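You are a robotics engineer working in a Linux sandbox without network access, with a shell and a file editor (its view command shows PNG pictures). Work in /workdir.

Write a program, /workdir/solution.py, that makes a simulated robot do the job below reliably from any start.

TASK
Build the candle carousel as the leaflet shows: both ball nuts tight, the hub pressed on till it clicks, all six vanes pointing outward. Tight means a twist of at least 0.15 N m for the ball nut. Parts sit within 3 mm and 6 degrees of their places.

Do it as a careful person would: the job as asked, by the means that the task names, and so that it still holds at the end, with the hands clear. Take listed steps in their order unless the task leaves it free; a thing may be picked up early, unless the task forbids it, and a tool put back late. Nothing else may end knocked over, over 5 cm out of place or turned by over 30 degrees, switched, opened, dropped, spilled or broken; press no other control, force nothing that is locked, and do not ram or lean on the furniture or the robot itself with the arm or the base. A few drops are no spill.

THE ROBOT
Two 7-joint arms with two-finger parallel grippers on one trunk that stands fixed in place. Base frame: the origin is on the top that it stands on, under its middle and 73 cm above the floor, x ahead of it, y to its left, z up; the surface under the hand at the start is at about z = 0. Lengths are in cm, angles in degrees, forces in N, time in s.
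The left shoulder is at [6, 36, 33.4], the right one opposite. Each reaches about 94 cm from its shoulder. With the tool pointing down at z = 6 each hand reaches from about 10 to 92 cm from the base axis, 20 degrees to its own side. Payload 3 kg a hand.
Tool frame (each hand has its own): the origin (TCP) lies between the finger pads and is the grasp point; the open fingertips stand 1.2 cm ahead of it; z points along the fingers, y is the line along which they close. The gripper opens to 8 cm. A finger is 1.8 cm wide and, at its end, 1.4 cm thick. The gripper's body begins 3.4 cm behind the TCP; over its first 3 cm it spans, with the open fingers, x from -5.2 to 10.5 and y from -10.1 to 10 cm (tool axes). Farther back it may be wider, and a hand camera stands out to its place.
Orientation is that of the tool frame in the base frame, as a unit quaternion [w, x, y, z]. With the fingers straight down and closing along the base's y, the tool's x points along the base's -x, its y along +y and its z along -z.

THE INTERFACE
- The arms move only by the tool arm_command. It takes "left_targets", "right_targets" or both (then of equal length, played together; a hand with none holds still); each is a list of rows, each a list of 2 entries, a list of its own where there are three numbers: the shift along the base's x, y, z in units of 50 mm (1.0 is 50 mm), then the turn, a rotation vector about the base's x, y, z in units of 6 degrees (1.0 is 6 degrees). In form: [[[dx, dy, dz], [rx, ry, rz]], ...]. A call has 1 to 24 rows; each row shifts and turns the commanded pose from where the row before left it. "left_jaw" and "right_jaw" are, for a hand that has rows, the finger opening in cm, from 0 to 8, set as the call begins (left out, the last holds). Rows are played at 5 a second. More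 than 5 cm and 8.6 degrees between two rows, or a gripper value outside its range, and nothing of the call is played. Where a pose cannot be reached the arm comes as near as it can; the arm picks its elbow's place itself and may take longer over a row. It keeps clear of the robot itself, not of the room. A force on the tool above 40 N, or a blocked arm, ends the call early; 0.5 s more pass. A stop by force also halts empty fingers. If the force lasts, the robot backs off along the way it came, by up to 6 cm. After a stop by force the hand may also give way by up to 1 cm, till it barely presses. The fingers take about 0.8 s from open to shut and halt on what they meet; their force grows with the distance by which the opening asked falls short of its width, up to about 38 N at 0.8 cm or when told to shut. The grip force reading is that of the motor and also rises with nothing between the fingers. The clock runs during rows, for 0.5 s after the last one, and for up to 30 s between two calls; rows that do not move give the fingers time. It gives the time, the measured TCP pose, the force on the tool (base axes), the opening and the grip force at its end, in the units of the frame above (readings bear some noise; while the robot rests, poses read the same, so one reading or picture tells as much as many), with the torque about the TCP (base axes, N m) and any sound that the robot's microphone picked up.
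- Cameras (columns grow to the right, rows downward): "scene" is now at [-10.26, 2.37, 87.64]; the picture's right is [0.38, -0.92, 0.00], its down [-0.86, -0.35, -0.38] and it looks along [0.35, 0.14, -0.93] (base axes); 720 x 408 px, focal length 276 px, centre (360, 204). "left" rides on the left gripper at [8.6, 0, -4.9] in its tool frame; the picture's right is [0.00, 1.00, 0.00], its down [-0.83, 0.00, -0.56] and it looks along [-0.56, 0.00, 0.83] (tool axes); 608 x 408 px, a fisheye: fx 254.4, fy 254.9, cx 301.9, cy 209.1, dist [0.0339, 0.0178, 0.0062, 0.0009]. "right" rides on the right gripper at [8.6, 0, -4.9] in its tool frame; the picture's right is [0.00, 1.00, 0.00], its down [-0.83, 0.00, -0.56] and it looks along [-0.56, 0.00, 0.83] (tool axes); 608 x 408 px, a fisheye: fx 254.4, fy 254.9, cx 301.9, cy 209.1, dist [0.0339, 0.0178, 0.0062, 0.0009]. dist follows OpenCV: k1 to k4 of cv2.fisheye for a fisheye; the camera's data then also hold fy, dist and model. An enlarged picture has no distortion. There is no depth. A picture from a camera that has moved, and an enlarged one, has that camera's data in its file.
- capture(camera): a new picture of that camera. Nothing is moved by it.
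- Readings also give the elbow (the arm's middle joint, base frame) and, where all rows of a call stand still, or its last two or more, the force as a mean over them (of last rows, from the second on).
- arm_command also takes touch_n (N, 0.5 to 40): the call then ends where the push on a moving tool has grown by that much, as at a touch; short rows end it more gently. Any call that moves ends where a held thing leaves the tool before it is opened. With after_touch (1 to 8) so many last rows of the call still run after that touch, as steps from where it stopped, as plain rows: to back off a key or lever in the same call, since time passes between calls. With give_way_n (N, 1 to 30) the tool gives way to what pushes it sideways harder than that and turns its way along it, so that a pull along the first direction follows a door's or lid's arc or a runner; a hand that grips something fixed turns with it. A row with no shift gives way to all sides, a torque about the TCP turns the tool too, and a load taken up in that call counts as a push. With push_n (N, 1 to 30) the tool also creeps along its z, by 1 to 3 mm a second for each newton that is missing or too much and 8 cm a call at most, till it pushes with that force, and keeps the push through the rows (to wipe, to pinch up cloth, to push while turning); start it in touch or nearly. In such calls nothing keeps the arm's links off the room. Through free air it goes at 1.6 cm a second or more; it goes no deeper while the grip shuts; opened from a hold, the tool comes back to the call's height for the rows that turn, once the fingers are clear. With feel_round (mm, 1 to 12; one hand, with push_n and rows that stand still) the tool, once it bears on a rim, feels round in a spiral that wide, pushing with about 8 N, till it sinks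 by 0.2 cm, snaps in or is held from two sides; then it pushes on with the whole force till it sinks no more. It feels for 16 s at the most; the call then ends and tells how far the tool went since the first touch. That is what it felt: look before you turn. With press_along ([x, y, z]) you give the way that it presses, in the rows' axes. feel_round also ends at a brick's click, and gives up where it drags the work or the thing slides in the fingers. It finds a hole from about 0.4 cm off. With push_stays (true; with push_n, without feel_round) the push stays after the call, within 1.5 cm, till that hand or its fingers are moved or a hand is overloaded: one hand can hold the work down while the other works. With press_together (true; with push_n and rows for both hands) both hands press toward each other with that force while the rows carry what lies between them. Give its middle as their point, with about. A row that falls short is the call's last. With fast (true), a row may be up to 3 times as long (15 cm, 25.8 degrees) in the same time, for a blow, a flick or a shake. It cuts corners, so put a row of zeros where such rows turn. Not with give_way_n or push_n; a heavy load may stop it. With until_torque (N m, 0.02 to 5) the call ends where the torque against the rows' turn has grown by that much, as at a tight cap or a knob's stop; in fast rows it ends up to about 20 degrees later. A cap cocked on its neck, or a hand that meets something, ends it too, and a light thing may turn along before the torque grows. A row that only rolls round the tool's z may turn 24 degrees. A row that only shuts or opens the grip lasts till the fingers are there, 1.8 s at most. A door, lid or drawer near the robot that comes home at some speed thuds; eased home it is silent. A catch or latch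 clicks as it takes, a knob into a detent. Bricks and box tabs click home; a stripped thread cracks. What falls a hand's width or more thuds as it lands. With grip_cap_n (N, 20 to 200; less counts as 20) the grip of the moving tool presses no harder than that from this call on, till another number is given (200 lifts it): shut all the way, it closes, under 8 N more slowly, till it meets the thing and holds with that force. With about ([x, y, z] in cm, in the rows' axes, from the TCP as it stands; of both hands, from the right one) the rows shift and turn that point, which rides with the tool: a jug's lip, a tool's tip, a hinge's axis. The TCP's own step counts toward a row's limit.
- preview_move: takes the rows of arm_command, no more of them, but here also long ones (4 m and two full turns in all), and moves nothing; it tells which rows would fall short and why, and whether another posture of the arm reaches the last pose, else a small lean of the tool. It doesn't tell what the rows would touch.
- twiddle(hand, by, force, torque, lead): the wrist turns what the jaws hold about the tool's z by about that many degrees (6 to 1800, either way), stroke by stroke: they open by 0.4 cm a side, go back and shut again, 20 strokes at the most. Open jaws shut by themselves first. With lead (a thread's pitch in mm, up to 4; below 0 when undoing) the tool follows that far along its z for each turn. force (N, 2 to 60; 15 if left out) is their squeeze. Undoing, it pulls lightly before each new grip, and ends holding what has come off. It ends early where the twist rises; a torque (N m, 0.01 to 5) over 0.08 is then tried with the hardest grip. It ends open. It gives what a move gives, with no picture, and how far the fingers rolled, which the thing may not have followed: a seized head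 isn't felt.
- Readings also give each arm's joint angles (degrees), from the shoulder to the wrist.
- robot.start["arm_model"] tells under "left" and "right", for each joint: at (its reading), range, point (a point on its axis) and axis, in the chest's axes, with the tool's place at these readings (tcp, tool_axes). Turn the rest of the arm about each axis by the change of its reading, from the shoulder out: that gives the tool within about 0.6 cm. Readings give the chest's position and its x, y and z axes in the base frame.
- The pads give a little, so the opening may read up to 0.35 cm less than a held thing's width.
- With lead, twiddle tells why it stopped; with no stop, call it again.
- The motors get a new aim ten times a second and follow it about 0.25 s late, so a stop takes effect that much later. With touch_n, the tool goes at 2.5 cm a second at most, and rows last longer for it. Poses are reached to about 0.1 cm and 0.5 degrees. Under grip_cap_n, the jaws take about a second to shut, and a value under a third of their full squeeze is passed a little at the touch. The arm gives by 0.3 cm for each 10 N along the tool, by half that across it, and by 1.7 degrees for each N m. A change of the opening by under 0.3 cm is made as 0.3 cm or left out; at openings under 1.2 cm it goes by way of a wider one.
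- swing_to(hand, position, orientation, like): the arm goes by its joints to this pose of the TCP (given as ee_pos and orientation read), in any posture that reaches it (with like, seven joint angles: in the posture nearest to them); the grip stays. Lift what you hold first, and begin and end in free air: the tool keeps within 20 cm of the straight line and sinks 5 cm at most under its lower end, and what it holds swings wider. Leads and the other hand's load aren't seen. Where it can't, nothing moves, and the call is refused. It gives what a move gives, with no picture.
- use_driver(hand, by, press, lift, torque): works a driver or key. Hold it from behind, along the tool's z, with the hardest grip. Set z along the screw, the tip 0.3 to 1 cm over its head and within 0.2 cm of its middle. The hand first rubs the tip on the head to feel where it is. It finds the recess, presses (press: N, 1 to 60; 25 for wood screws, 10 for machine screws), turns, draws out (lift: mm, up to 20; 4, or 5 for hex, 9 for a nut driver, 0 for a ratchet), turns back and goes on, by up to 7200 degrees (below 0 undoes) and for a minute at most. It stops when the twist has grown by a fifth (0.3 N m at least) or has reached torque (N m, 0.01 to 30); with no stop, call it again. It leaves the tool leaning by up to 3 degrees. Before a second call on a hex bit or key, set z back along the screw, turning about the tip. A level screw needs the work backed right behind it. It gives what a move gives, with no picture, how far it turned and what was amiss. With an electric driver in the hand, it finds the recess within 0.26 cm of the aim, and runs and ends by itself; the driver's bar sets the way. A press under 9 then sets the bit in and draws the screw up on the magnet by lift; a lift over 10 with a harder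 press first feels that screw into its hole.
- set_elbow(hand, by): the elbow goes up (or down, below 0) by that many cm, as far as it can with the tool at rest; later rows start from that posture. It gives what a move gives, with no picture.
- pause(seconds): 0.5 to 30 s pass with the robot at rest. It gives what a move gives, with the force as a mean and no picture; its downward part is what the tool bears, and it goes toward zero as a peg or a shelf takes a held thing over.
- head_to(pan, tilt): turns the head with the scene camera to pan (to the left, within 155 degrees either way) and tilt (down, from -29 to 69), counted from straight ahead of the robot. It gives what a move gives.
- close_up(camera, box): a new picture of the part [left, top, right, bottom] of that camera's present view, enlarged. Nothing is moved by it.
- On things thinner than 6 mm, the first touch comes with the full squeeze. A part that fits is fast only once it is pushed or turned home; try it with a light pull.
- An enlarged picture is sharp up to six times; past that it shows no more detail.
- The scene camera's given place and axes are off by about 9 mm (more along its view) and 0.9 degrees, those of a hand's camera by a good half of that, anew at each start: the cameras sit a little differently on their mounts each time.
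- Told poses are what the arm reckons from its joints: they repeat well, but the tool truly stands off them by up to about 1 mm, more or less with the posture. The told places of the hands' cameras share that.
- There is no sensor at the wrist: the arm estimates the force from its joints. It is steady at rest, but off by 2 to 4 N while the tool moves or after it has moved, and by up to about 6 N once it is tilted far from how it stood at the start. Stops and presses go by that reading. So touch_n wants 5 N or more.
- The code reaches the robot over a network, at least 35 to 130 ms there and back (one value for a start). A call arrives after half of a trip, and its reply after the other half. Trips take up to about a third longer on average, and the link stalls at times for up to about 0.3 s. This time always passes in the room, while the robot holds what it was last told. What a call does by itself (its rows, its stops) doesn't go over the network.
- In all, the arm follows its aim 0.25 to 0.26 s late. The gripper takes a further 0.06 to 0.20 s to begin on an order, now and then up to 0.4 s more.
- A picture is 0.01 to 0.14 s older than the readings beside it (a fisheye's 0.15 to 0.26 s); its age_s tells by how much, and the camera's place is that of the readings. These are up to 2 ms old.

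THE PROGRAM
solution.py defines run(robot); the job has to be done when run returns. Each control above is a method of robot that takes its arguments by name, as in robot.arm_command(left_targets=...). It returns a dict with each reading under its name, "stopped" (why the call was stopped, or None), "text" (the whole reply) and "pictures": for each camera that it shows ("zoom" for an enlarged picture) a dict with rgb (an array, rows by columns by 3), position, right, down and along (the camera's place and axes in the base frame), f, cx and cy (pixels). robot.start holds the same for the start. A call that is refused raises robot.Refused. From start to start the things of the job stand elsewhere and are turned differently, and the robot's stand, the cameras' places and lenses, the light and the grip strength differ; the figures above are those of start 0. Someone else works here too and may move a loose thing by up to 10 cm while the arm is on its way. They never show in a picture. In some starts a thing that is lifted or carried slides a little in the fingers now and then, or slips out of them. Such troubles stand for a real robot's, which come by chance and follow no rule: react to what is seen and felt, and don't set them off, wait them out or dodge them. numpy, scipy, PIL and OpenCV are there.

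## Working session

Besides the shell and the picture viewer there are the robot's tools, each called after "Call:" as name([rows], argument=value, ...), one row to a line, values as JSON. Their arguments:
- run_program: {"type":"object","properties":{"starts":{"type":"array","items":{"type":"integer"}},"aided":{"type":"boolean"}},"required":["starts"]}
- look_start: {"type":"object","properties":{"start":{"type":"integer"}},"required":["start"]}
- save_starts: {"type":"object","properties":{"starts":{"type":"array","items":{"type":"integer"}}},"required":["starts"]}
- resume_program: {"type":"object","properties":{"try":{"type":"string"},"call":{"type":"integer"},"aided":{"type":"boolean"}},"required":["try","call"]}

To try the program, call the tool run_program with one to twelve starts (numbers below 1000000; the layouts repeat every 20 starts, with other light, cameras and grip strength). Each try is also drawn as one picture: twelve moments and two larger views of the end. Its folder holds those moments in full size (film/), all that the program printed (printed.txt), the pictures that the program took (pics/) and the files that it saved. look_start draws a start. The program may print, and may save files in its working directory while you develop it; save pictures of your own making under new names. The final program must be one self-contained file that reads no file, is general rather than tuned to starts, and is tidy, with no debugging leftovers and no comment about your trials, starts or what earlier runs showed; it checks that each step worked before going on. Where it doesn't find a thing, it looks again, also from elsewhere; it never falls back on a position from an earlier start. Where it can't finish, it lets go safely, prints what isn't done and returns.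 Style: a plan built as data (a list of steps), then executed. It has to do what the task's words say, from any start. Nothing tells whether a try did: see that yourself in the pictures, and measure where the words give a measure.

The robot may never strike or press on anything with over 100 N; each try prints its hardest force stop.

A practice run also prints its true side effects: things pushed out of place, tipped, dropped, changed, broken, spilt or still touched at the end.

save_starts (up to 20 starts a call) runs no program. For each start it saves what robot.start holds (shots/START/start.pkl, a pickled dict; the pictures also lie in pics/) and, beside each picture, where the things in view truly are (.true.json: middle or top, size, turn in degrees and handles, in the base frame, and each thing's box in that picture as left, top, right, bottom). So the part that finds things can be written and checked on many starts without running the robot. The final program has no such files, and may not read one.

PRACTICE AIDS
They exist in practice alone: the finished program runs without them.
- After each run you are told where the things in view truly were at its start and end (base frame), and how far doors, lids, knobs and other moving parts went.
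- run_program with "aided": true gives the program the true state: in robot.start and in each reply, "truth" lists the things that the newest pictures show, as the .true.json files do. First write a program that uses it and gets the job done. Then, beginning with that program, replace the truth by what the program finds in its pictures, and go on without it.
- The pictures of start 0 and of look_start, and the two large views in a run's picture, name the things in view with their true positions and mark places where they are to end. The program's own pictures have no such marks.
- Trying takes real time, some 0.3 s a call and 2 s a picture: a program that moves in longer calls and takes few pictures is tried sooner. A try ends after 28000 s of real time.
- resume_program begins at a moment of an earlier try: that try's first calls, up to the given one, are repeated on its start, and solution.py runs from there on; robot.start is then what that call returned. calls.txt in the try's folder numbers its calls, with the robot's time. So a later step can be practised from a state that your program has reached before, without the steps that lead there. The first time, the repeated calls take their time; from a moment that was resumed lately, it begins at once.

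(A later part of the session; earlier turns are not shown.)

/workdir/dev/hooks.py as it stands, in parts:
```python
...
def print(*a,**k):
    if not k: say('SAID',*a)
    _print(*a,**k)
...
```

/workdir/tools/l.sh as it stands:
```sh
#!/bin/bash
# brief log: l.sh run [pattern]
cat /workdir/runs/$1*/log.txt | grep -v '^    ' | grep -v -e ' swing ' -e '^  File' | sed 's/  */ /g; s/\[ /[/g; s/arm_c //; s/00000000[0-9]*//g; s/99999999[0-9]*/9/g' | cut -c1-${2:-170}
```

```bash
cd /workdir; tools/l.sh 048 400 | grep "until_torque\|TORQUES\|WAY\|SAID" | sed 's/in row \([0-9]*\).*comm[a-z ]*/row \1/' | cut -c1-210
```

```text
WAY ball nut [30.64 -12.04 0.01] right tilt 0.0 yaws 75 89 cost 0.52 0.01 0.0 [44. 10. 0. 164. -0. 6. -31.] [57. 5. 0. 137. -0. 38. -32.] cpu 0.95
 #479 r 24 {'until_torque': 0.22} t 759.8 [33.16 6.18 15.93] F [-0.4 0. 0.1] g 2.45 T -0.06
 #480 r 1 {'until_torque': 0.22} t 761.4 [33.15 6.21 15.97] F [0. 0.1 -0.7] g 2.45 T 0.00
 #485 r 24 {'until_torque': 0.22} t 775.1 [33.14 6.18 15.85] F [1.2 -0.7 0. ] g 2.45 T -0.13
 #486 r 1 {'until_torque': 0.22} t 775.9 [33.14 6.18 15.85] F [0.9 -1.1 0. ] g 2.45 T -0.09
 #491 r 24 {'until_torque': 0.22} t 785.3 [33.17 6.17 15.77] F [0.8 1.1 -1. ] g 2.35 row 5T -0.12
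 #494 r 21 {'until_torque': 0.22} t 788.6 [33.2 6.15 15.73] F [2.4 0.6 -0.4] g 2.35 row 2T -0.31
 #497 r 24 {'until_torque': 0.22} t 791.8 [33.21 6.15 15.72] F [0.5 0.7 0.4] g 2.35 row 2T -0.13
 #500 r 24 {'until_torque': 0.22} t 795.1 [33.22 6.15 15.72] F [1.9 -0.8 0.6] g 2.35 row 2T -0.25
TORQUES right 55 [0.13, 0.03, 0.02, 0.23, 0.2, 0.23, 0.27, 0.07, 0.1, 0.14, -0.21, 0.02, 0.07, -0.09, -0.04, -0.19, 0.08, 0.19]
WAY ball nut [32.83 -16.53 0. ] left tilt 0.0 yaws -30 118 cost 1.67 0.0 0.98 [63. 33. -0. 118. 0. 29. 33.] [-25. -48. 64. 167. 55. 55. 106.] cpu 1.33
WAY ball nut [32.83 -16.53 0. ] left tilt 0.0 yaws -30 118 cost 1.27 0.0 0.98 [63. 33. -0. 118. 0. 29. 33.] [-25. -48. 64. 167. 55. 55. 106.] cpu 1.33
WAY ball nut [32.83 -16.53 0. ] left tilt 0.0 yaws -45 36 cost 0.77 0.0 0.49 [63. 33. -0. 118. -0. 29. 18.] [-23. -37. 58. 165. 45. 46. 30.] cpu 1.1
WAY ball nut [32.83 -16.53 0. ] left tilt 0.0 yaws 165 -106 cost 0.26 0.0 0.08 [63. 33. -0. 118. -0. 29. -132.] [28. -19. -3. 165. -1. 34. -80.] cpu 1.07
WAY ball nut [32.83 -16.53 0. ] left tilt 0.0 yaws 165 -113 cost 0.17 0.0 0.0 [63. 33. -0. 118. -0. 29. -132.] [27. -16. -2. 161. -0. 34. -88.] cpu 1.16
TORQUES left 21 [-0.13, 0.15, 0.08, 0.09, 0.24, 0.24, 0.3]
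SAID the foot is not where it was; trying again
WAY ball nut [32.85 -16.57 0.01] left tilt 0.0 yaws -45 117 cost 1.1 0.0 0.8 [63. 33. 0. 117. 0. 29. 18.] [-26. -47. 64. 166. 54. 54. 106.] cpu 1.12
WAY ball nut [32.85 -16.57 0.01] left tilt 0.0 yaws -45 117 cost 1.1 0.0 0.8 [63. 33. 0. 117. 0. 29. 18.] [-26. -47. 64. 166. 54. 54. 106.] cpu 1.16
 #653 l 23 {'until_torque': 0.22} t 1015.6 [33.73 21.75 15.77] F [2.1 1.3 0.2] g 2.45 T -0.14
 #658 l 23 {'until_torque': 0.22} t 1023.0 [33.73 21.74 15.76] F [0.6 -1.8 0. ] g 2.48 row 3T 0.00
 #661 l 24 {'until_torque': 0.22} t 1030.4 [33.7 21.69 15.72] F [1.4 -1.8 0.3] g 2.48 T -0.11
 #662 l 18 {'until_torque': 0.22} t 1037.0 [33.71 21.73 15.7 ] F [-0.8 1.6 1.2] g 2.45 T -0.12
 #667 l 23 {'until_torque': 0.22} t 1047.9 [33.79 21.71 15.65] F [-1.7 0. 2.4] g 2.38 row 13T -0.20
 #670 l 13 {'until_torque': 0.22} t 1051.2 [33.78 21.7 15.66] F [-0.4 0.3 0.3] g 2.38 row 2T -0.24
 #673 l 24 {'until_torque': 0.22} t 1054.4 [33.78 21.68 15.66] F [0.1 1.5 0.7] g 2.38 row 2T -0.31
 #676 l 24 {'until_torque': 0.22} t 1057.8 [33.77 21.69 15.66] F [1.1 -1.8 0.9] g 2.38 row 2T -0.17
TORQUES left 55 [0.05, 0.06, -0.03, -0.02, -0.03, 0.08, 0.05, 0.06, 0.09, 0.03, -0.09, 0.0, 0.11, 0.05, 0.06, 0.17, 0.07, 0.03]
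SAID the carousel is built
```

```bash
cd /workdir && grep -l "twidd" runs/*/log.txt runs/*/printed.txt | tr '\n' ' '; grep -h "twidd" runs/*/log.txt | sed 's/  */ /g' | cut -c1-420 | head -12; for r in 021 022 023 024 025 026 027 028 029 030 031; do echo "== $r"; cat runs/${r}*/log.txt 2>/dev/null | grep " T \[" | sed 's/  */ /g' | cut -c1-130 | head -8; done
```

```text
runs/021_start3/log.txt runs/025_start3/log.txt  #399 twidd l 0 {'by': 1080, 'force': 20, 'torque': 0.25, 'lead': 1.0} t 653.0 [30.59 -2.17 15.82] F [-0.1 0.1 -1.1] g 3.93 ['fingers rolled: 1040.0', 'strokes: 7']
 #401 twidd l 0 {'by': 1080, 'force': 20, 'torque': 0.25, 'lead': 1.0} t 715.5 [30.5 -2.12 15.56] F [ 0.5 -0.1 -0.2] g 3.79 ['fingers rolled: 900.0', 'strokes: 6']
 #403 twidd l 0 {'by': 1080, 'force': 20, 'torque': 0.25, 'lead': 1.0} t 750.3 [30.49 -2.11 15.47] F [-0.1 -0.5 0.5] g 3.79 t at the wrist rose to the torque asked for ['fingers rolled: 194.0', 'strokes: 4', 'stopped: the twist at the wrist rose to the torque asked for']
 #405 twidd l 0 {'by': 1080, 'force': 20, 'torque': 0.25, 'lead': 1.0} t 784.0 [30.37 -1.61 15.39] F [ 0.6 -0.4 0.3] g 0.0 shut on nothing ['fingers rolled: 272.0', 'strokes: 3', 'stopped: the grip shut on nothing']
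 #407 twidd l 0 {'by': 1080, 'force': 20, 'torque': 0.25, 'lead': 1.0} t 786.3 [30.37 -1.61 15.39] F [ 0.5 -0.5 0.3] g 0.0 are shut, and hold nothing ['fingers rolled: 0.0', 'strokes: 0', 'stopped: the jaws are shut, and hold nothing']
 #413 twidd l 0 {'by': 1800, 'force': 20, 'torque': 0.3, 'lead': 1.0} t 675.7 [32.43 13.26 15.83] F [ 0.7 -0.7 -0.2] g 3.93 ['fingers rolled: 1080.0', 'strokes: 7']
 #415 twidd l 0 {'by': 720, 'force': 20, 'torque': 0.3, 'lead': 1.0} t 727.2 [32.36 13.28 15.58] F [-0.9 0.2 -0.2] g 3.79 ['fingers rolled: 720.0', 'strokes: 5']
 #417 twidd l 0 {'by': 360, 'force': 20, 'torque': 0.3, 'lead': 1.0} t 756.8 [32.27 13.26 15.41] F [0.2 0.3 0.2] g 3.79 ['fingers rolled: 360.0', 'strokes: 3']
 #419 twidd l 0 {'by': 200, 'force': 20, 'torque': 0.3, 'lead': 1.0} t 787.4 [32.49 13.03 15.46] F [0.3 0.6 0.1] g 3.78 ['fingers rolled: 200.0', 'strokes: 3']
== 021
== 022
 t 716.8 [30.49 -2.11 15.56] F [ 0.5 -0.2 -0.2] T [0.02, 0.06, -0.11] gap 3.79 0.0 []
== 023
 t 716.7 [30.5 -2.1 15.55] F [ 0.5 -0.1 -0.2] T [0.01, 0.09, -0.09] gap 3.79 0.1 []
== 024
== 025
== 026
== 027
== 028
== 029
== 030
== 031
```

```bash
cd /workdir && for r in 021 022 023 024 025 026 027 028; do echo "== $r"; cat runs/${r}*/log.txt 2>/dev/null | sed 's/  */ /g; s/\[ /[/g' | grep -v "swing\|^ fit" | tail -32 | cut -c1-170 | grep -v "^ #" | tail -14; done; ls runs | tr '\n' ' ' | cut -c1-900
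```

```text
== 021
 return job.put()
 ~~~~~~~^^
 File "solution.py", line 1656, in put
 self.cell.locate(self.thing, [arm.look(self.thing.cloud())], 0.3)
 ~~~~~~~~~~~~~~~~^^^^^^^^^^^^^^^^^^^^^^^^^^^^^^^^^^^^^^^^^^^^^^^^^
 File "solution.py", line 1205, in locate
 self.accept(thing, plainest(fit(views, thing.kind.shape, start, freedom, self.near(thing))
 ~~~~~~~~~~~^^^^^^^^^^^^^^^^^^^^^^^^^^^^^^^^^^^^^^^^^^^^^^^^^^^^^^^^^^^^^^^^^^^^^^^^^^^^^^^
 for start in starts or [thing.frame]))
 ^^^^^^^^^^^^^^^^^^^^^^^^^^^^^^^^^^^^^^
 File "solution.py", line 1210, in accept
 raise Failed(f"the {thing.kind.name} is not where it was")
<run_path>.Failed: the ball nut is not where it was

== 022
R 16 -134.2 [0.15, 0.03, 0.03] 35.3 
R 17 -141.2 [0.18, -0.01, -0.09] 34.5 (np.float32(0.86), array([31.5 , 5.64]), np.float64(-97.7))
R 18 -147.2 [0.09, 0.13, 0.02] 35.0 
R 19 -153.9 [-0.22, 0.17, 0.02] 34.8 
R 20 -160.1 [0.03, 0.15, 0.09] 35.5 (np.float32(0.85), array([31.51, 5.72]), np.float64(-97.7))
R 21 -166.3 [-0.13, 0.19, 0.02] 35.2 
R 22 -172.5 [-0.05, 0.2, 0.01] 35.4 
R 23 -179.1 [-0.13, 0.13, 0.08] 34.4 (np.float32(0.84), array([31.52, 5.75]), np.float64(-97.8))
R 24 -185.2 [0.0, 0.22, 0.03] 35.1 
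R 25 -191.0 [-0.01, 0.23, 0.0] 35.0 
R 26 -197.1 [0.03, 0.17, 0.06] 34.8 (np.float32(0.81), array([31.59, 5.77]), np.float64(-97.8))
R 27 -203.1 [-0.09, 0.17, 0.1] 35.6 
R 28 -208.9 [-0.09, -0.07, 0.13] 35.5 
R 29 -208.0 [-0.03, -0.07, -0.1] 35.2 (np.float32(0.83), array([31.65, 5.71]), np.float64(-98.2))
== 023
R3 0.4 0.08 [0. 0.4 0.5] 35.5 (0.64, [31.68, 5.64], -97.8) []
R4 -5.5 0.16 [0.2 -0.5 -1. ] 35.0 (0.62, [31.68, 5.64], -97.8) []
R5 -11.3 0.11 [-0.1 0.2 0.1] 34.9 (0.63, [31.66, 5.63], -97.8) []
R6 -17.1 0.11 [-0.6 -0.2 0.8] 35.1 (0.61, [31.64, 5.64], -97.8) []
R7 -23.0 0.18 [0.7 -1.2 -0.5] 35.2 (0.51, [31.62, 5.63], -97.8) []
R8 -28.8 0.17 [-1. 0.4 -0.4] 35.4 (0.52, [31.6, 5.58], -97.8) []
R9 -35.0 0.22 [-1.4 -0.4 -0.5] 34.9 (0.62, [31.66, 5.54], -98.3) []
R10 -41.0 0.21 [-0.5 -0.1 0.7] 34.6 (0.43, [32.31, 5.83], -102.5) []
R11 -46.8 0.13 [-0.6 0.4 -0.2] 35.0 (0.55, [32.97, 5.33], -107.9) []
P0 -49.7 0.29 [-7.4 6.1 16.3] 35.3 (0.58, [32.96, 5.26], -107.9) []
P1 -52.6 0.29 [-6.5 4.7 13.5] 35.2 (0.54, [33.03, 5.33], -108.0) []
P2 -55.8 0.38 [-4.9 2.8 16.1] 34.8 (0.61, [33.34, 5.15], -109.6) []
P3 -58.5 0.39 [-4.2 2.5 15.2] 34.8 (0.59, [33.38, 5.2], -109.6) []
P4 -61.6 0.43 [-3.7 1.3 15.2] 34.9 (0.53, [33.37, 5.2], -109.6) []
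== 024
P5 -30.8 86.3 0.14 [1.1 1.7 1. ] [30.55 -2.4 14.85] (0.56, [31.4, 5.6], -96.0) stopped in row 2 (left hand): the torque grew by the amount asked; the []
P6 -35.1 82.3 -0.06 [0.4 -0.4 2. ] [30.63 -2.44 14.83] (0.56, [31.45, 5.58], -95.5) stopped in row 3 (left hand): the torque grew by the amount asked; the []
P7 -35.6 82.0 0.11 [-1.9 0.6 1.8] [30.64 -2.44 14.84] (0.56, [31.55, 5.57], -96.2) stopped in row 2 (left hand): the torque grew by the amount asked; the []
P8 -41.3 76.4 0.08 [0. 0.6 1.6] [30.74 -2.57 14.84] (0.6, [32.05, 5.4], -98.9) stopped in row 3 (left hand): the torque grew by the amount asked; the []
P9 -47.4 70.2 0.05 [-1. 0.5 2.6] [30.83 -2.75 14.85] (0.61, [32.73, 5.11], -103.1) stopped in row 4 (left hand): the torque grew by the amount asked; the []
P10 -52.3 65.3 -0.08 [-1.3 -0.2 2.1] [30.97 -2.94 14.84] (0.55, [33.51, 4.75], -107.8) stopped in row 3 (left hand): the torque grew by the amount asked; the []
open -52.3 65.3 0.0 [-0.9 -0.2 0. ] [30.96 -2.93 14.83] (0.54, [33.51, 4.76], -107.8) []
B0 -47.6 70.1 0.08 [0.5 -1.2 -0.3] [30.98 -2.94 14.85] (0.56, [33.02, 4.91], -104.1) []
B1 -42.8 75.0 -0.06 [-1.7 0.1 0.6] [30.98 -2.93 14.85] (0.6, [32.42, 4.99], -99.8) []
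B2 -37.5 80.0 0.03 [1.5 -1. 0.5] [30.99 -2.94 14.85] (0.6, [31.79, 5.13], -95.2) []
BP0 -32.2 84.8 -0.21 [-0.6 0. 7.1] [31. -3.05 14.86] (0.71, [31.22, 5.33], -91.1) []
BP1 -27.0 89.8 -0.3 [-3.1 1.8 11.5] [31.03 -3.06 14.86] (0.68, [31.2, 4.93], -91.1) []
BP2 -22.0 94.9 -0.3 [0. 1.3 9.8] [31.07 -3.07 14.85] (0.7, [31.19, 5.01], -90.9) []
BP3 -16.9 100.3 -0.2 [0.4 2.8 11.7] [31.09 -3.07 14.85] (0.8, [31.18, 5.02], -91.0) []
== 025
Traceback (most recent call last):
 File "solution.py", line 1872, in run
 carry_out(cell,p,step); save_state(cell,k+1)
 ~~~~~~~~~^^^^^^^^^^^^^
 File "solution.py", line 1731, in carry_out
 return job.put()
 ~~~~~~~^^
 File "solution.py", line 1668, in put
 getattr(self, self.step.finish)()
 ~~~~~~~~~~~~~~~~~~~~~~~~~~~~~~~^^
 File "solution.py", line 1712, in screw
 raise Failed('enough')
<run_path>.Failed: enough

== 026
S8 2141 711.3 -45.0 Tn -0.08 Th 0.1 [-1. -6.8 2.3] [-0.1 5.1 2.7] [32.45 13.26 15.72] 2.37 []
S8 2186 712.8 -87.1 Tn 0.18 Th -0.05 [-1.2 -5.3 0.8] [0.8 7.5 1. ] [32.45 13.28 15.68] 2.37 []
S8 2231 714.2 -128.5 Tn 0.23 Th 0.04 [-0.7 -5.3 -0.1] [-0.2 3.4 3. ] [32.48 13.35 15.67] 2.38 []
S8 2276 715.6 -170.4 Tn 0.12 Th 0.11 [0.7 -2.3 0.1] [0.4 2. 1.3] [32.48 13.36 15.65] 2.41 []
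open 716.8 -170.4 Tn -0.01 Th 0.2 [0.8 0.3 0.5] [0.4 -0.8 1.9] [32.44 13.45 15.66] 3.3 []
shut 722.6 79.6 Tn 0.06 Th -0.02 [0.8 -1. -0.5] [-1.7 3.2 0.7] [32.44 13.4 15.69] 2.42 []
S9 2321 724.8 37.6 Tn 0.15 Th 0.07 [3. -2.7 1.4] [-1.1 4.1 1.5] [32.49 13.36 15.65] 2.37 []
S9 2365 726.2 -4.2 Tn 0.04 Th -0.24 [0.8 -3.1 3.5] [-1.7 -2.1 5.7] [32.45 13.35 15.63] 2.44 []
S9 2410 727.6 -45.8 Tn 0.11 Th -0.16 [0.9 0.7 1.8] [-1.1 -4. 2.8] [32.44 13.43 15.54] 2.46 []
S9 2455 729.1 -87.6 Tn -0.12 Th -0.35 [0.5 1. 2.8] [-2.1 0.6 0. ] [32.45 13.41 15.56] 2.48 []
S9 2500 730.5 -128.4 Tn 0.05 Th -0.43 [0.3 -2.7 2.5] [-2.9 0.2 1.2] [32.49 13.35 15.59] 2.49 []
S9 2544 731.9 -169.9 Tn 0.14 Th -0.41 [0.4 -3.9 0.7] [-2.3 1. 2.2] [32.47 13.34 15.57] 2.48 []
open 734.0 -169.9 Tn -0.06 Th -0.23 [0.5 -0.2 -1.2] [-0.9 -3.5 3.6] [32.47 13.31 15.56] 3.28 []
shut 739.9 78.8 Tn -0.07 Th 0.0 [0.4 -2.2 -0.6] [-1.8 2.2 -0.2] [32.48 13.42 15.55] 2.48 []
== 027
mode 1 0.02 [-0.07 0.12 0.12 0.08 0.09 -0.02 -0.08 0. -0.03 0.01 0.1 -0.05] [32.46 13.4 15.55] 0.1
until 2.3 stopped in row 3 (left hand): the torque grew by the amount 0.02
until 0.9 stopped in row 2 (left hand): the torque grew by the amount 0.06
until 0.8 stopped in row 2 (left hand): the torque grew by the amount 0.08
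until 0.6 stopped in row 2 (left hand): the torque grew by the amount 0.19
== 028
 ~~~~~~~~~^^^^^^^^^^^^^
 File "solution.py", line 1777, in carry_out
 return job.put()
 ~~~~~~~^^
 File "solution.py", line 1681, in put
 getattr(self, self.step.finish)()
 ~~~~~~~~~~~~~~~~~~~~~~~~~~~~~~~^^
 File "solution.py", line 1746, in screw
 self.regrip(arm.roll_range()[0], np.r_[start[:2], max(start[2] - turns * PITCH + 0.05, lowest)])
 ~~~~~~~~~~~^^^^^^^^^^^^^^^^^^^^^^^^^^^^^^^^^^^^^^^^^^^^^^^^^^^^^^^^^^^^^^^^^^^^^^^^^^^^^^^^^^^^^
 File "solution.py", line 1723, in regrip
 raise Failed(f"the fingers lost the {self.name}")
<run_path>.Failed: the fingers lost the ball nut

002_start1 003_start1 004_start1 005_start1 006_start1 007_start1 008_start0 009_start0 010_start0 010_start1 010_start2 011_start1 011_start3 011_start4 011_start5 012_start3 013_start3 014_start3 015_start3 015_start4 016_start3 017_start3 018_start3 019_start4 020_start3 021_start3 022_start3 023_start3 024_start3 025_start3 026_start3 027_start3 028_start3 029_start3 030_start3 031_start3 032_start3 033_start3 034_start3 035_start3 036_start3 037_start3 038_start3 039_start3 040_start3 041_start3 042_start0 043_start0 044_start3 045_start3 046_start20 046_start21 046_start22 046_start24 046_start26 046_start27 046_start28 046_start29 046_start30 046_start31 046_start32 046_start33 047_start34 047_start35 047_start36 047_start37 047_start38 047_start39 047_start41 047_start43 047_start44 047_start45 047_start47 047_start50 048_start38 
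```

```bash
cd /workdir && cat > /tmp/p13.py <<'E'
import re,glob,sys
for d in sorted(glob.glob('/workdir/runs/%s_start*'%sys.argv[1])):
    T=open(d+'/log.txt').read(); out=[]
    for blk in re.split(r'\nSTATE \d+ ',T):
        if 'until_torque' not in blk: continue
        L=blk.split('\n'); h=re.search(r'arm_c (.) \d+ \{.until',blk)[1]
        k0=[k for k,l in enumerate(L) if "touch_n': 5" in l][-1]; closed=False; tot=0; seq=[]; stalls=0; z0=None
        for l in L[k0:]:
            m=re.match(r'\s+#(\d+) arm_c ([lr]) (\d+) (.*?)t ([\d.]+) \[(.*?)\].* g ([\d.]+)(.*)',l)
            if not m or m[2]!=h: continue
            if z0 is None: z0=float(m[6].split()[2])
            if '_jaw' in m[4]: closed="jaw': 0.0" in m[4]; continue
            if not closed: continue
            n=int(m[3]); r=re.search(r'in row (\d+)',m[8])
            if 'until' in m[4]:
                st=6 if stalls else 12
                g=(int(r[1])-1.5)*st if r else (n-(n<24))*st
                if n>1: stalls=stalls+1 if r and g<40 else max(stalls-1,0); seq.append(r[1] if r else '-')
                tot+=g
            elif not seq: tot+=(n-1)*23.5
        z=re.findall(r'fit ball nut .*? m [\d.]+ \[(.*?)\]',blk)[-2].split()[2]
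        out.append('%s z0 %.2f turns %.2f z %s %s'%(h,z0,tot/360,z,','.join(seq)))
    print(d[-2:],' | '.join(out))
E
python3 /tmp/p13.py 047
```

```text
34 r z0 15.78 turns 6.05 z 13.54 -,18,3,2,2 | l z0 15.78 turns 6.48 z 13.59 -,-,17,4,7,6
35 r z0 15.73 turns 6.04 z 13.54 -,-,4,3,3 | l z0 15.69 turns 6.62 z 13.47 -,-,22,2,2,2
36 r z0 15.68 turns 6.17 z 13.47 -,-,8,2,3,2 | l z0 15.65 turns 6.69 z 13.47 4,-,-,-,8,2,2,16,2,2
37 r z0 15.71 turns 6.01 z 13.51 -,-,4,2,2 | l z0 15.65 turns 6.34 z 13.46 -,-,10,3,7,2
38 r z0 15.77 turns 6.09 z 13.59 -,-,5,3,2,2 | l z0 15.68 turns 6.36 z 13.5 -,-,14,2,2,2
39 r z0 15.80 turns 6.56 z 13.52 -,-,-,4,12,2,2,2 | l z0 15.73 turns 6.31 z 13.48 -,-,12,6,2,2,2
41 r z0 15.68 turns 5.97 z 13.47 -,-,3,2,2 | l z0 15.68 turns 6.29 z 13.45 -,3,-,3,-,3,5,24,3,3
43 r z0 15.84 turns 6.08 z 13.41 -,-,5,2,2,3 | l z0 15.71 turns 6.84 z 13.3 -,-,24,6,2,2,2
44 r z0 15.65 turns 6.38 z 13.48 -,-,6,3,2,20,2,2 | l z0 15.76 turns 6.69 z 13.5 -,-,19,5,3,3,2
45 r z0 15.69 turns 6.09 z 13.47 -,-,4,2,3 | l z0 15.67 turns 6.67 z 13.47 -,-,5,12,2,2,12,3,2
47 r z0 15.63 turns 6.12 z 13.46 -,10,7,3,3,2 | l z0 15.72 turns 6.42 z 13.45 -,7,-,8,2,3,2
50 r z0 15.72 turns 6.18 z 13.45 -,23,2,2,2 | l z0 15.68 turns 6.32 z 13.49 -,-,11,2,2,2
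```

```bash
cd /workdir && wc -l src/*.py dev/hooks.py && cat tools/r.sh && cat src/00_head.py src/10_kit.py
```

```text
   107 src/00_head.py
   287 src/10_kit.py
   228 src/20_vision.py
   144 src/25_find.py
    27 src/27_cal.py
    56 src/30_kin.py
   358 src/40_arm.py
   225 src/50_cell.py
   239 src/60_work.py
   466 src/65_build.py
    58 src/70_plan.py
    28 src/80_run.py
   114 dev/hooks.py
  2337 total
#!/bin/bash
# r.sh upto [run state [extra.py]]
(echo "UPTO=$1"; [ -n "$4" ] && cat $4) > /tmp/e.py; /workdir/tools/b.sh /tmp/e.py $2 $3
"""Builds the candle carousel of the leaflet with two arms and their hand cameras.

Lengths are in cm, angles in degrees, forces in N. Poses are 4 x 4 matrices in the base frame.
The kit is described once as solids; these give the edges that are fitted to the pictures and
the points that the hands keep clear of. PLAN, at the end, lists the leaflet's steps.
"""
import itertools
from dataclasses import dataclass, field

import cv2
import numpy as np
from scipy.sparse.csgraph import dijkstra
from scipy.spatial import cKDTree
from scipy.spatial.transform import Rotation


class Failed(Exception):
    """A step, or one attempt at it, did not work."""


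class Askew(Failed):
    """The held part does not sit in the fingers as planned."""


class Dropped(Failed):
    """The part has left the fingers."""


# ---------------------------------------------------------------------------- geometry

X, Y, Z = np.eye(3)


def unit(v):
    return v / (np.linalg.norm(v, axis=-1, keepdims=True) + 1e-12)


def norm(v):
    return np.linalg.norm(v, axis=-1)


def turn(vector):
    return Rotation.from_rotvec(np.asarray(vector, float), degrees=True).as_matrix()


def turn_vector(matrix):
    return Rotation.from_matrix(matrix).as_rotvec(degrees=True)


def pose(position=(0, 0, 0), axes=None):
    result = np.eye(4)
    result[:3, 3] = position
    if axes is not None:
        result[:3, :3] = axes
    return result


def upright(position, yaw=0.0):
    return pose(position, turn(Z * yaw))


def shifted(frame, shift):
    return pose(frame[:3, 3] + shift, frame[:3, :3])


def raised(frames, height):
    return frames + pose(Z * height) - np.eye(4)


def inverse(frame):
    return pose(-frame[:3, :3].T @ frame[:3, 3], frame[:3, :3].T)


def place(frame, points):
    """Points given in a frame, in the axes that the frame is given in."""
    return np.asarray(points, float) @ frame[:3, :3].T + frame[:3, 3]


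def yaw_of(frame):
    return np.degrees(np.arctan2(frame[1, 0], frame[0, 0]))


def angle_between(a, b):
    return np.degrees(np.arccos(np.clip(np.sum(unit(a) * unit(b), -1), -1, 1)))


def lean_of(frame):
    return angle_between(frame[:3, 2], Z)


def wrap(angle, period=360.0):
    return (angle + period / 2) % period - period / 2


def heading(yaw):
    return np.stack([np.cos(np.radians(yaw)), np.sin(np.radians(yaw)), np.zeros_like(yaw, float)], -1)


def tool_axes(yaw, tilt=0.0):
    """Fingers down, the camera looking toward yaw; a positive tilt swings the fingers that way too."""
    return turn(Z * yaw) @ turn(-Y * tilt) @ np.diag([-1.0, 1.0, -1.0])


def between(a, b, share):
    swing = turn(turn_vector(b[:3, :3] @ a[:3, :3].T) * share)
    return pose(a[:3, 3] + (b[:3, 3] - a[:3, 3]) * share, swing @ a[:3, :3])


# ---------------------------------------------------------------------------- solids

def spaced(a, b, spacing):
    """Points along the line from a to b."""
    a, b = np.asarray(a, float), np.asarray(b, float)
    count = max(1, int(np.ceil(norm(b - a) / spacing)))
    return a + (np.arange(count)[:, None] + 0.5) / count * (b - a)


def edge_rows(points, tangents, one_face, other_face, sharp):
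    """Edge points, one to a row, each with its direction, its two faces' normals and its sharpness."""
    columns = np.broadcast_arrays(points, tangents, one_face, other_face)
    flag = np.full(columns[0].shape[:-1] + (1,), float(sharp))
    return np.concatenate([*columns, flag], -1).reshape(-1, 13)


def around(radius, spacing):
    count = int(np.clip(2 * np.pi * radius / spacing, 16, 160))
    return heading(np.arange(count) * 360.0 / count)


class Turned:
    """A solid turned about an upright axis; the profile lists (radius, height) from the bottom up."""

    def __init__(self, profile, at=(0, 0)):
        self.profile = np.array([(0, profile[0][1]), *profile, (0, profile[-1][1])], float)
        self.frame = pose((*at, 0))
        radius = self.profile[:, 0].max()
        self.bounds = np.array([(-radius, -radius, profile[0][1]), (radius, radius, profile[-1][1])])

    def holds(self, points):
        radii, heights = self.profile[1:-1].T
        radius = np.interp(points[..., 2], heights + 1e-6 * np.arange(len(heights)), radii, left=0, right=0)
        return norm(points[..., :2]) < radius

    def surface(self, spacing):
        rings = np.vstack([self.profile] + [spaced(a, b, spacing) for a, b in zip(self.profile, self.profile[1:])
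                                            if norm(b - a) > spacing])
        counts = np.maximum(1, np.ceil(2 * np.pi * rings[:, 0] / spacing).astype(int) + 2 * (rings[:, 0] > 0))
        return np.vstack([heading(np.arange(n) * 360.0 / n) * r + z * Z for (r, z), n in zip(rings, counts)])

    def edges(self, spacing):
        along = unit(np.diff(self.profile, axis=0))
        rows = []

        def normal(k, outward):
            return outward * along[k, 1] - Z * along[k, 0]

        for k, (radius, height) in enumerate(self.profile[1:-1]):
            out = around(radius, spacing)
            if along[k, 0] * along[k + 1, 1] > along[k, 1] * along[k + 1, 0]:
                rows.append(edge_rows(out * radius + Z * height, np.cross(Z, out), normal(k, out),
                                      normal(k + 1, out), along[k] @ along[k + 1] < 0.3))
        yaws = np.arange(0, 360, 6.0)
        for k in np.flatnonzero(along[:, 1] > 0.1):
            line = spaced(self.profile[k], self.profile[k + 1], spacing)[:, None]
            out = heading(yaws)
            rows.append(edge_rows(out * line[..., :1] + Z * line[..., 1:], out * along[k, 0] + Z * along[k, 1],
                                  normal(k, heading(yaws - 3)), normal(k, heading(yaws + 3)), False))
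        return np.vstack(rows)


class Prism:
    """A convex outline, given anticlockwise, drawn out between two heights of its own frame."""

    def __init__(self, outline, low, high, frame=np.eye(4)):
        self.corners = np.array([(x, y, 0) for x, y in outline], float)
        self.sides = np.roll(self.corners, -1, 0) - self.corners
        self.normals = unit(np.cross(self.sides, Z))
        self.low, self.high, self.frame = low, high, frame
        self.bounds = np.array([self.corners.min(0) + Z * low, self.corners.max(0) + Z * high])

    def holds(self, points):
        within = (points @ self.normals.T < np.sum(self.corners * self.normals, 1)).all(-1)
        return within & (points[..., 2] > self.low) & (points[..., 2] < self.high)

    def surface(self, spacing):
        rim = np.vstack([self.corners] + [spaced(a, a + s, spacing) for a, s in zip(self.corners, self.sides)])
        steps = [np.linspace(a, b, int((b - a) / spacing) + 2) for a, b in self.bounds.T]
        grid = np.array(list(itertools.product(steps[0], steps[1], [(self.low + self.high) / 2])))
        face = grid[self.holds(grid)] * (X + Y)
        return np.vstack([rim + Z * z for z in steps[2]] + [face + Z * self.high])

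    def edges(self, spacing):
        rows = []
        for corner, side, normal, before in zip(self.corners, self.sides, self.normals, np.roll(self.normals, 1, 0)):
            line = spaced(corner, corner + side, max(spacing, norm(side) / 24))
            rows.append(edge_rows(line + Z * self.high, unit(side), normal, Z, True))
            rows.append(edge_rows(line + Z * self.low, unit(side), normal, -Z, True))
            rows.append(edge_rows(spaced(corner + Z * self.low, corner + Z * self.high, spacing), Z,
                                  before, normal, before @ normal < 0.3))
        return np.vstack(rows)


def block(xs, ys, zs, frame=np.eye(4)):
    return Prism([(xs[0], ys[0]), (xs[1], ys[0]), (xs[1], ys[1]), (xs[0], ys[1])], *zs, frame)


def bore(x, y, z, radius):
    """The mouth of a round hole in a top face."""
    return Turned([(radius, z - 1), (radius, z)], (x, y))


def placed_edges(frame, rows):
    rows = np.column_stack([(rows[:, :12].reshape(-1, 3) @ frame[:3, :3].T).reshape(-1, 12), rows[:, 12]])
    rows[:, :3] += frame[:3, 3]
    return rows


class Shape:
    """Some solids with holes in their top faces, or just a hole."""

    def __init__(self, solids, holes=(), grain=0.15, spacing=0.5):
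        self.solids, self.holes = solids, holes
        self.cloud = np.vstack([place(s.frame, s.surface(spacing)) for s in solids or holes])
        rows = [placed_edges(s.frame, s.edges(grain)) for s in solids]
        for hole in holes:
            mouth = placed_edges(hole.frame, hole.edges(grain * 0.6))
            mouth = mouth[mouth[:, 11] > 0.99]
            mouth[:, 6:9] = Z
            rows.append(mouth)
        self.edges = np.vstack(rows)
        self.bounds = self.cloud.min(0) - 0.2, self.cloud.max(0) + 0.2

    def holds(self, points):
        held = ((points > self.bounds[0]) & (points < self.bounds[1])).all(-1)
        if held.any():
            held[held] = np.any([s.holds(place(inverse(s.frame), points[held])) for s in self.solids], 0)
        return held


class Assembly:
    """Several things as one shape, in the frame of the first."""

    def __init__(self, things):
        self.parts = [(thing.kind.shape, inverse(things[0].frame) @ thing.frame) for thing in things]
        self.edges = np.vstack([placed_edges(frame, shape.edges) for shape, frame in self.parts])

    def holds(self, points):
        return np.any([shape.holds(place(inverse(frame), points)) for shape, frame in self.parts], 0)


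def boxes_of(solids, frame=np.eye(4)):
    """Each solid's bounding box as (its middle's pose, half its size)."""
    return [(frame @ s.frame @ pose(s.bounds.mean(0)), np.diff(s.bounds, axis=0)[0] / 2) for s in solids]


def hand_shape(gap):
    """The gripper in its tool frame, as (fingers, all behind them)."""
    fingers = []
    for side in (1, -1):
        def across(a, b):
            return sorted((side * (gap / 2 + a), side * (gap / 2 + b)))
        fingers += [Prism([(-0.6, -0.9), (0.9, -0.9), (1.2, -0.55), (1.2, 0.55), (0.9, 0.9), (-0.6, 0.9)],
                          *across(0, 1.4), pose(axes=np.column_stack([Z, X, Y]))),
                    block((-1, 1), across(0.9, 2.1), (-1.9, -0.6)),
                    block((-1.05, 1.05), across(1.1, 2.7), (-3.3, -1.9))]
    return fingers, HAND_BODY


HAND_BODY = [
    block((-2.1, 2.1), (-10.2, 10.2), (-7, -3.35)),
    block((-2.7, 2.7), (-10.2, 10.2), (-12, -7)),
    block((-5.2, -2), (-1.6, 1.6), (-8.5, -4.4)),
    block((-1.2, 1.2), (-1.3, 1.3), (-2.9, 0.0), pose((8.1, 0, -5.2), turn(Y * -34))),
    block((0, 6.5), (-0.6, 0.6), (-0.6, 0.6), pose((2.3, 0, -9.4), turn(Y * -22))),
    block((-4.2, 4.2), (-4.2, 4.2), (-17, -10.4)),
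    block((-2.7, 2.7), (-9, 9), (-15, -12)),
]
HAND_CLOUD = np.vstack([place(solid.frame, solid.surface(1.5)) for solid in HAND_BODY + hand_shape(4.0)[0]])


# ---------------------------------------------------------------------------- the kit

@dataclass(eq=False)
class Kind:
    """A sort of part. Its frame has z up when built in, with the origin at its lowest point.
    `merit` tells how well its colour and edges can be expected to show, `repeat` after what turn it looks the same."""
    name: str
    count: int
    colour: str
    merit: float
    shape: Shape
    repeat: float
    stances: list
    top: float = field(init=False)

    def __post_init__(self):
        self.top = self.shape.cloud[:, 2].max()


@dataclass(eq=False)
class Stance:
    """A way of resting: the part's pose over the table, the heights at which to look for it,
    the ways it may face, how far its height and lean may differ, and how it may lean on its side."""
    frame: np.ndarray
    faces: tuple
    yaws: tuple = (0,)
    lift: float = 0.1
    lean: tuple = (0.2, 0.2)
    rolls: tuple = (0,)


@dataclass(eq=False)
class Thing:
    """One part, where it was last seen. Once built in, it rides on its carrier, in whose frame its seat is given."""
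    kind: Kind
    frame: np.ndarray
    carrier: "Thing" = None
    seat: np.ndarray = None

    @property
    def position(self):
        return self.frame[:3, 3]

    def cloud(self):
        return place(self.frame, self.kind.shape.cloud)

    def rolled_to(self, roll):
        """Its pose when turned about its middle till its y axis rises by that angle."""
        middle = pose(np.mean(self.kind.shape.bounds, 0))
        roll -= np.degrees(np.arcsin(self.frame[2, 1]))
        return self.frame @ middle @ pose(axes=turn(X * roll)) @ inverse(middle)

    def footing(self):
        """The pose that the fingers square up to: not on its side, and no lower than it can stand."""
        level = self.rolled_to(0)
        lowest = max(self.cloud()[:, 2].min(), self.kind.stances[0].frame[2, 3] - 0.05)
        return raised(level, lowest - place(level, self.kind.shape.cloud)[:, 2].min())


def standing(height, *faces, **more):
    return Stance(pose(Z * height), faces, **more)


FOOT_TOP, ROD_OFFSET, ROD_TOP = 2.0, 7.8, 14.7
CUPS = [(x, y) for x in (-4.35, 4.35) for y in (-6.21, 6.21)]
DISC_TOP, SPINDLE_TOP, TREE_OFFSET, TREE_PEG = 3.15, 17.9, 2.87, 1.0
HUB_TOP, SLOT_OFFSET, VANE_TAB = 1.75, 1.8, 1.48
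ROD = [(0.3, FOOT_TOP), (0.3, ROD_TOP - 0.18), (0.2, ROD_TOP)]
BLADE = [(2.61, -0.78), (8.03, -1.73), (8.5, -1.55), (8.77, -1.06), (8.77, 1.06), (8.5, 1.55), (8.03, 1.73), (2.61, 0.78)]
TAB = [(-0.5, 0), (0.5, 0), (0.595, 0.1), (0.595, VANE_TAB), (-0.595, VANE_TAB), (-0.595, 0.1)]

FOOT = Kind("foot", 1, "brown", 0.35, Shape(
    [Turned([(10.3, 0), (10.3, FOOT_TOP)]), Turned(ROD, (-ROD_OFFSET, 0)), Turned(ROD, (ROD_OFFSET, 0))],
    [bore(0, 0, FOOT_TOP, 0.31)] + [bore(x, y, FOOT_TOP, 1.96) for x, y in CUPS], grain=0.35, spacing=0.6),
    180, [standing(0, FOOT_TOP)])
TEALIGHT = Kind("tealight", 4, "white", 0.58, Shape([Turned([(1.895, 0), (1.895, 1.8)])]), 0, [standing(0, 1.8)])
TURNTABLE = Kind("turntable", 1, "white", 0.65, Shape(
    [Turned([(4.52, DISC_TOP - 1.2), (4.52, DISC_TOP)]),
     Turned([(0.75, DISC_TOP), (0.75, 10.4), (0.42, 10.9), (0.3, 10.9), (0.3, SPINDLE_TOP - 0.2), (0.17, SPINDLE_TOP)]),
     Turned([(0.15, 0), (0.28, 0.2), (0.28, DISC_TOP - 1.2)])],
    [bore(x, 0, DISC_TOP, 0.52) for x in (-TREE_OFFSET, TREE_OFFSET)], grain=0.25),
    180, [standing(0.35, 0.35 + DISC_TOP)])
TREE = Kind("tree", 2, "green", 0.48, Shape(
    [Turned([(0.48, 0), (0.48, TREE_PEG), (1.25, TREE_PEG), (1.25, 2.1), (0.88, 3.0), (1.1, 3.0), (0.58, 4.5),
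             (0.8, 4.5), (0.1, 6.15)])]),
    0, [standing(0.4, 3.4)])
PILLAR = Kind("pillar", 2, "pale", 0.32, Shape(
    [Turned([(1.29, 0), (1.29, 0.8), (1.0, 1.2), (1.2, 1.8), (1.0, 2.4), (1.1, 3.5), (1.1, 7.0), (1.0, 8.1),
             (1.2, 8.7), (1.0, 9.3), (1.29, 9.7), (1.29, 10.5)])], [bore(0, 0, 10.5, 0.39)]),
    0, [standing(0, 1, 4, 7, 10.4)])
BEAM = Kind("beam", 1, "brown", 0.62, Shape(
    [block((-9.27, 9.27), (-1.37, 1.37), (0, 1))], [bore(x, 0, 1, 0.37) for x in (-ROD_OFFSET, 0, ROD_OFFSET)]),
    180, [standing(0, 1.5, yaws=range(0, 180, 6), lift=0.8, lean=(4, 4), rolls=(0, -14, 14, -28, 28))])
NUT = Kind("ball nut", 2, "red", 0.68, Shape(
    [Turned([(1.03, 0), (1.03, 0.29), (1.14, 0.31), (1.24, 0.4), (1.24, 1.45), (1.03, 1.86), (0.4, 2.2)])], grain=0.12),
    0, [standing(0, 1.6)])
HUB = Kind("hub", 1, "red", 0.35, Shape(
    [Turned([(2.85, 0), (2.85, HUB_TOP)]), Turned([(0.65, HUB_TOP), (0.75, 3.49), (0.3, 4.15)])],
    [block((SLOT_OFFSET - 0.61, SLOT_OFFSET + 0.61), (-0.26, 0.26), (HUB_TOP - 1, HUB_TOP), upright((0, 0, 0), yaw))
     for yaw in range(0, 360, 60)]),
    60, [standing(0, HUB_TOP)])
VANE = Kind("vane", 6, "pale", 0.55, Shape(
    [block((-0.63, 3.96), (-0.385, 0.385), (VANE_TAB, VANE_TAB + 1.24)),
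     Prism(BLADE, -0.105, 0.105, pose(Z * (VANE_TAB + 0.625), turn(X * 28.8))),
     Prism(TAB, -0.25, 0.25, pose(axes=turn(X * 90)))], spacing=0.35),
    360, [standing(0.47, 2.8, yaws=range(0, 360, 6), lean=(0.5, 1.5))])

RACK_SLOT = Kind("rack slot", 0, "tan", 0.5, Shape([], [block((-0.63, 0.63), (-0.28, 0.28), (VANE_TAB - 1, VANE_TAB))], 0.1),
                 360, [standing(0.47, VANE_TAB)])

LEAFLET = Kind("leaflet", 1, "paper", 0.33, Shape(
    [Prism([(0, 0), (19, 0), (14.3, 26.4)], -21, 21, pose(axes=turn(X * 90)))], grain=0.8, spacing=1.0),
    360, [standing(0, 0.5, yaws=range(-30, 31, 3))])
LEAFLET_FACE = (pose((7.15, 0, 13.2), turn(Y * 28.5)), np.array([0.2, 21, 15]))
```

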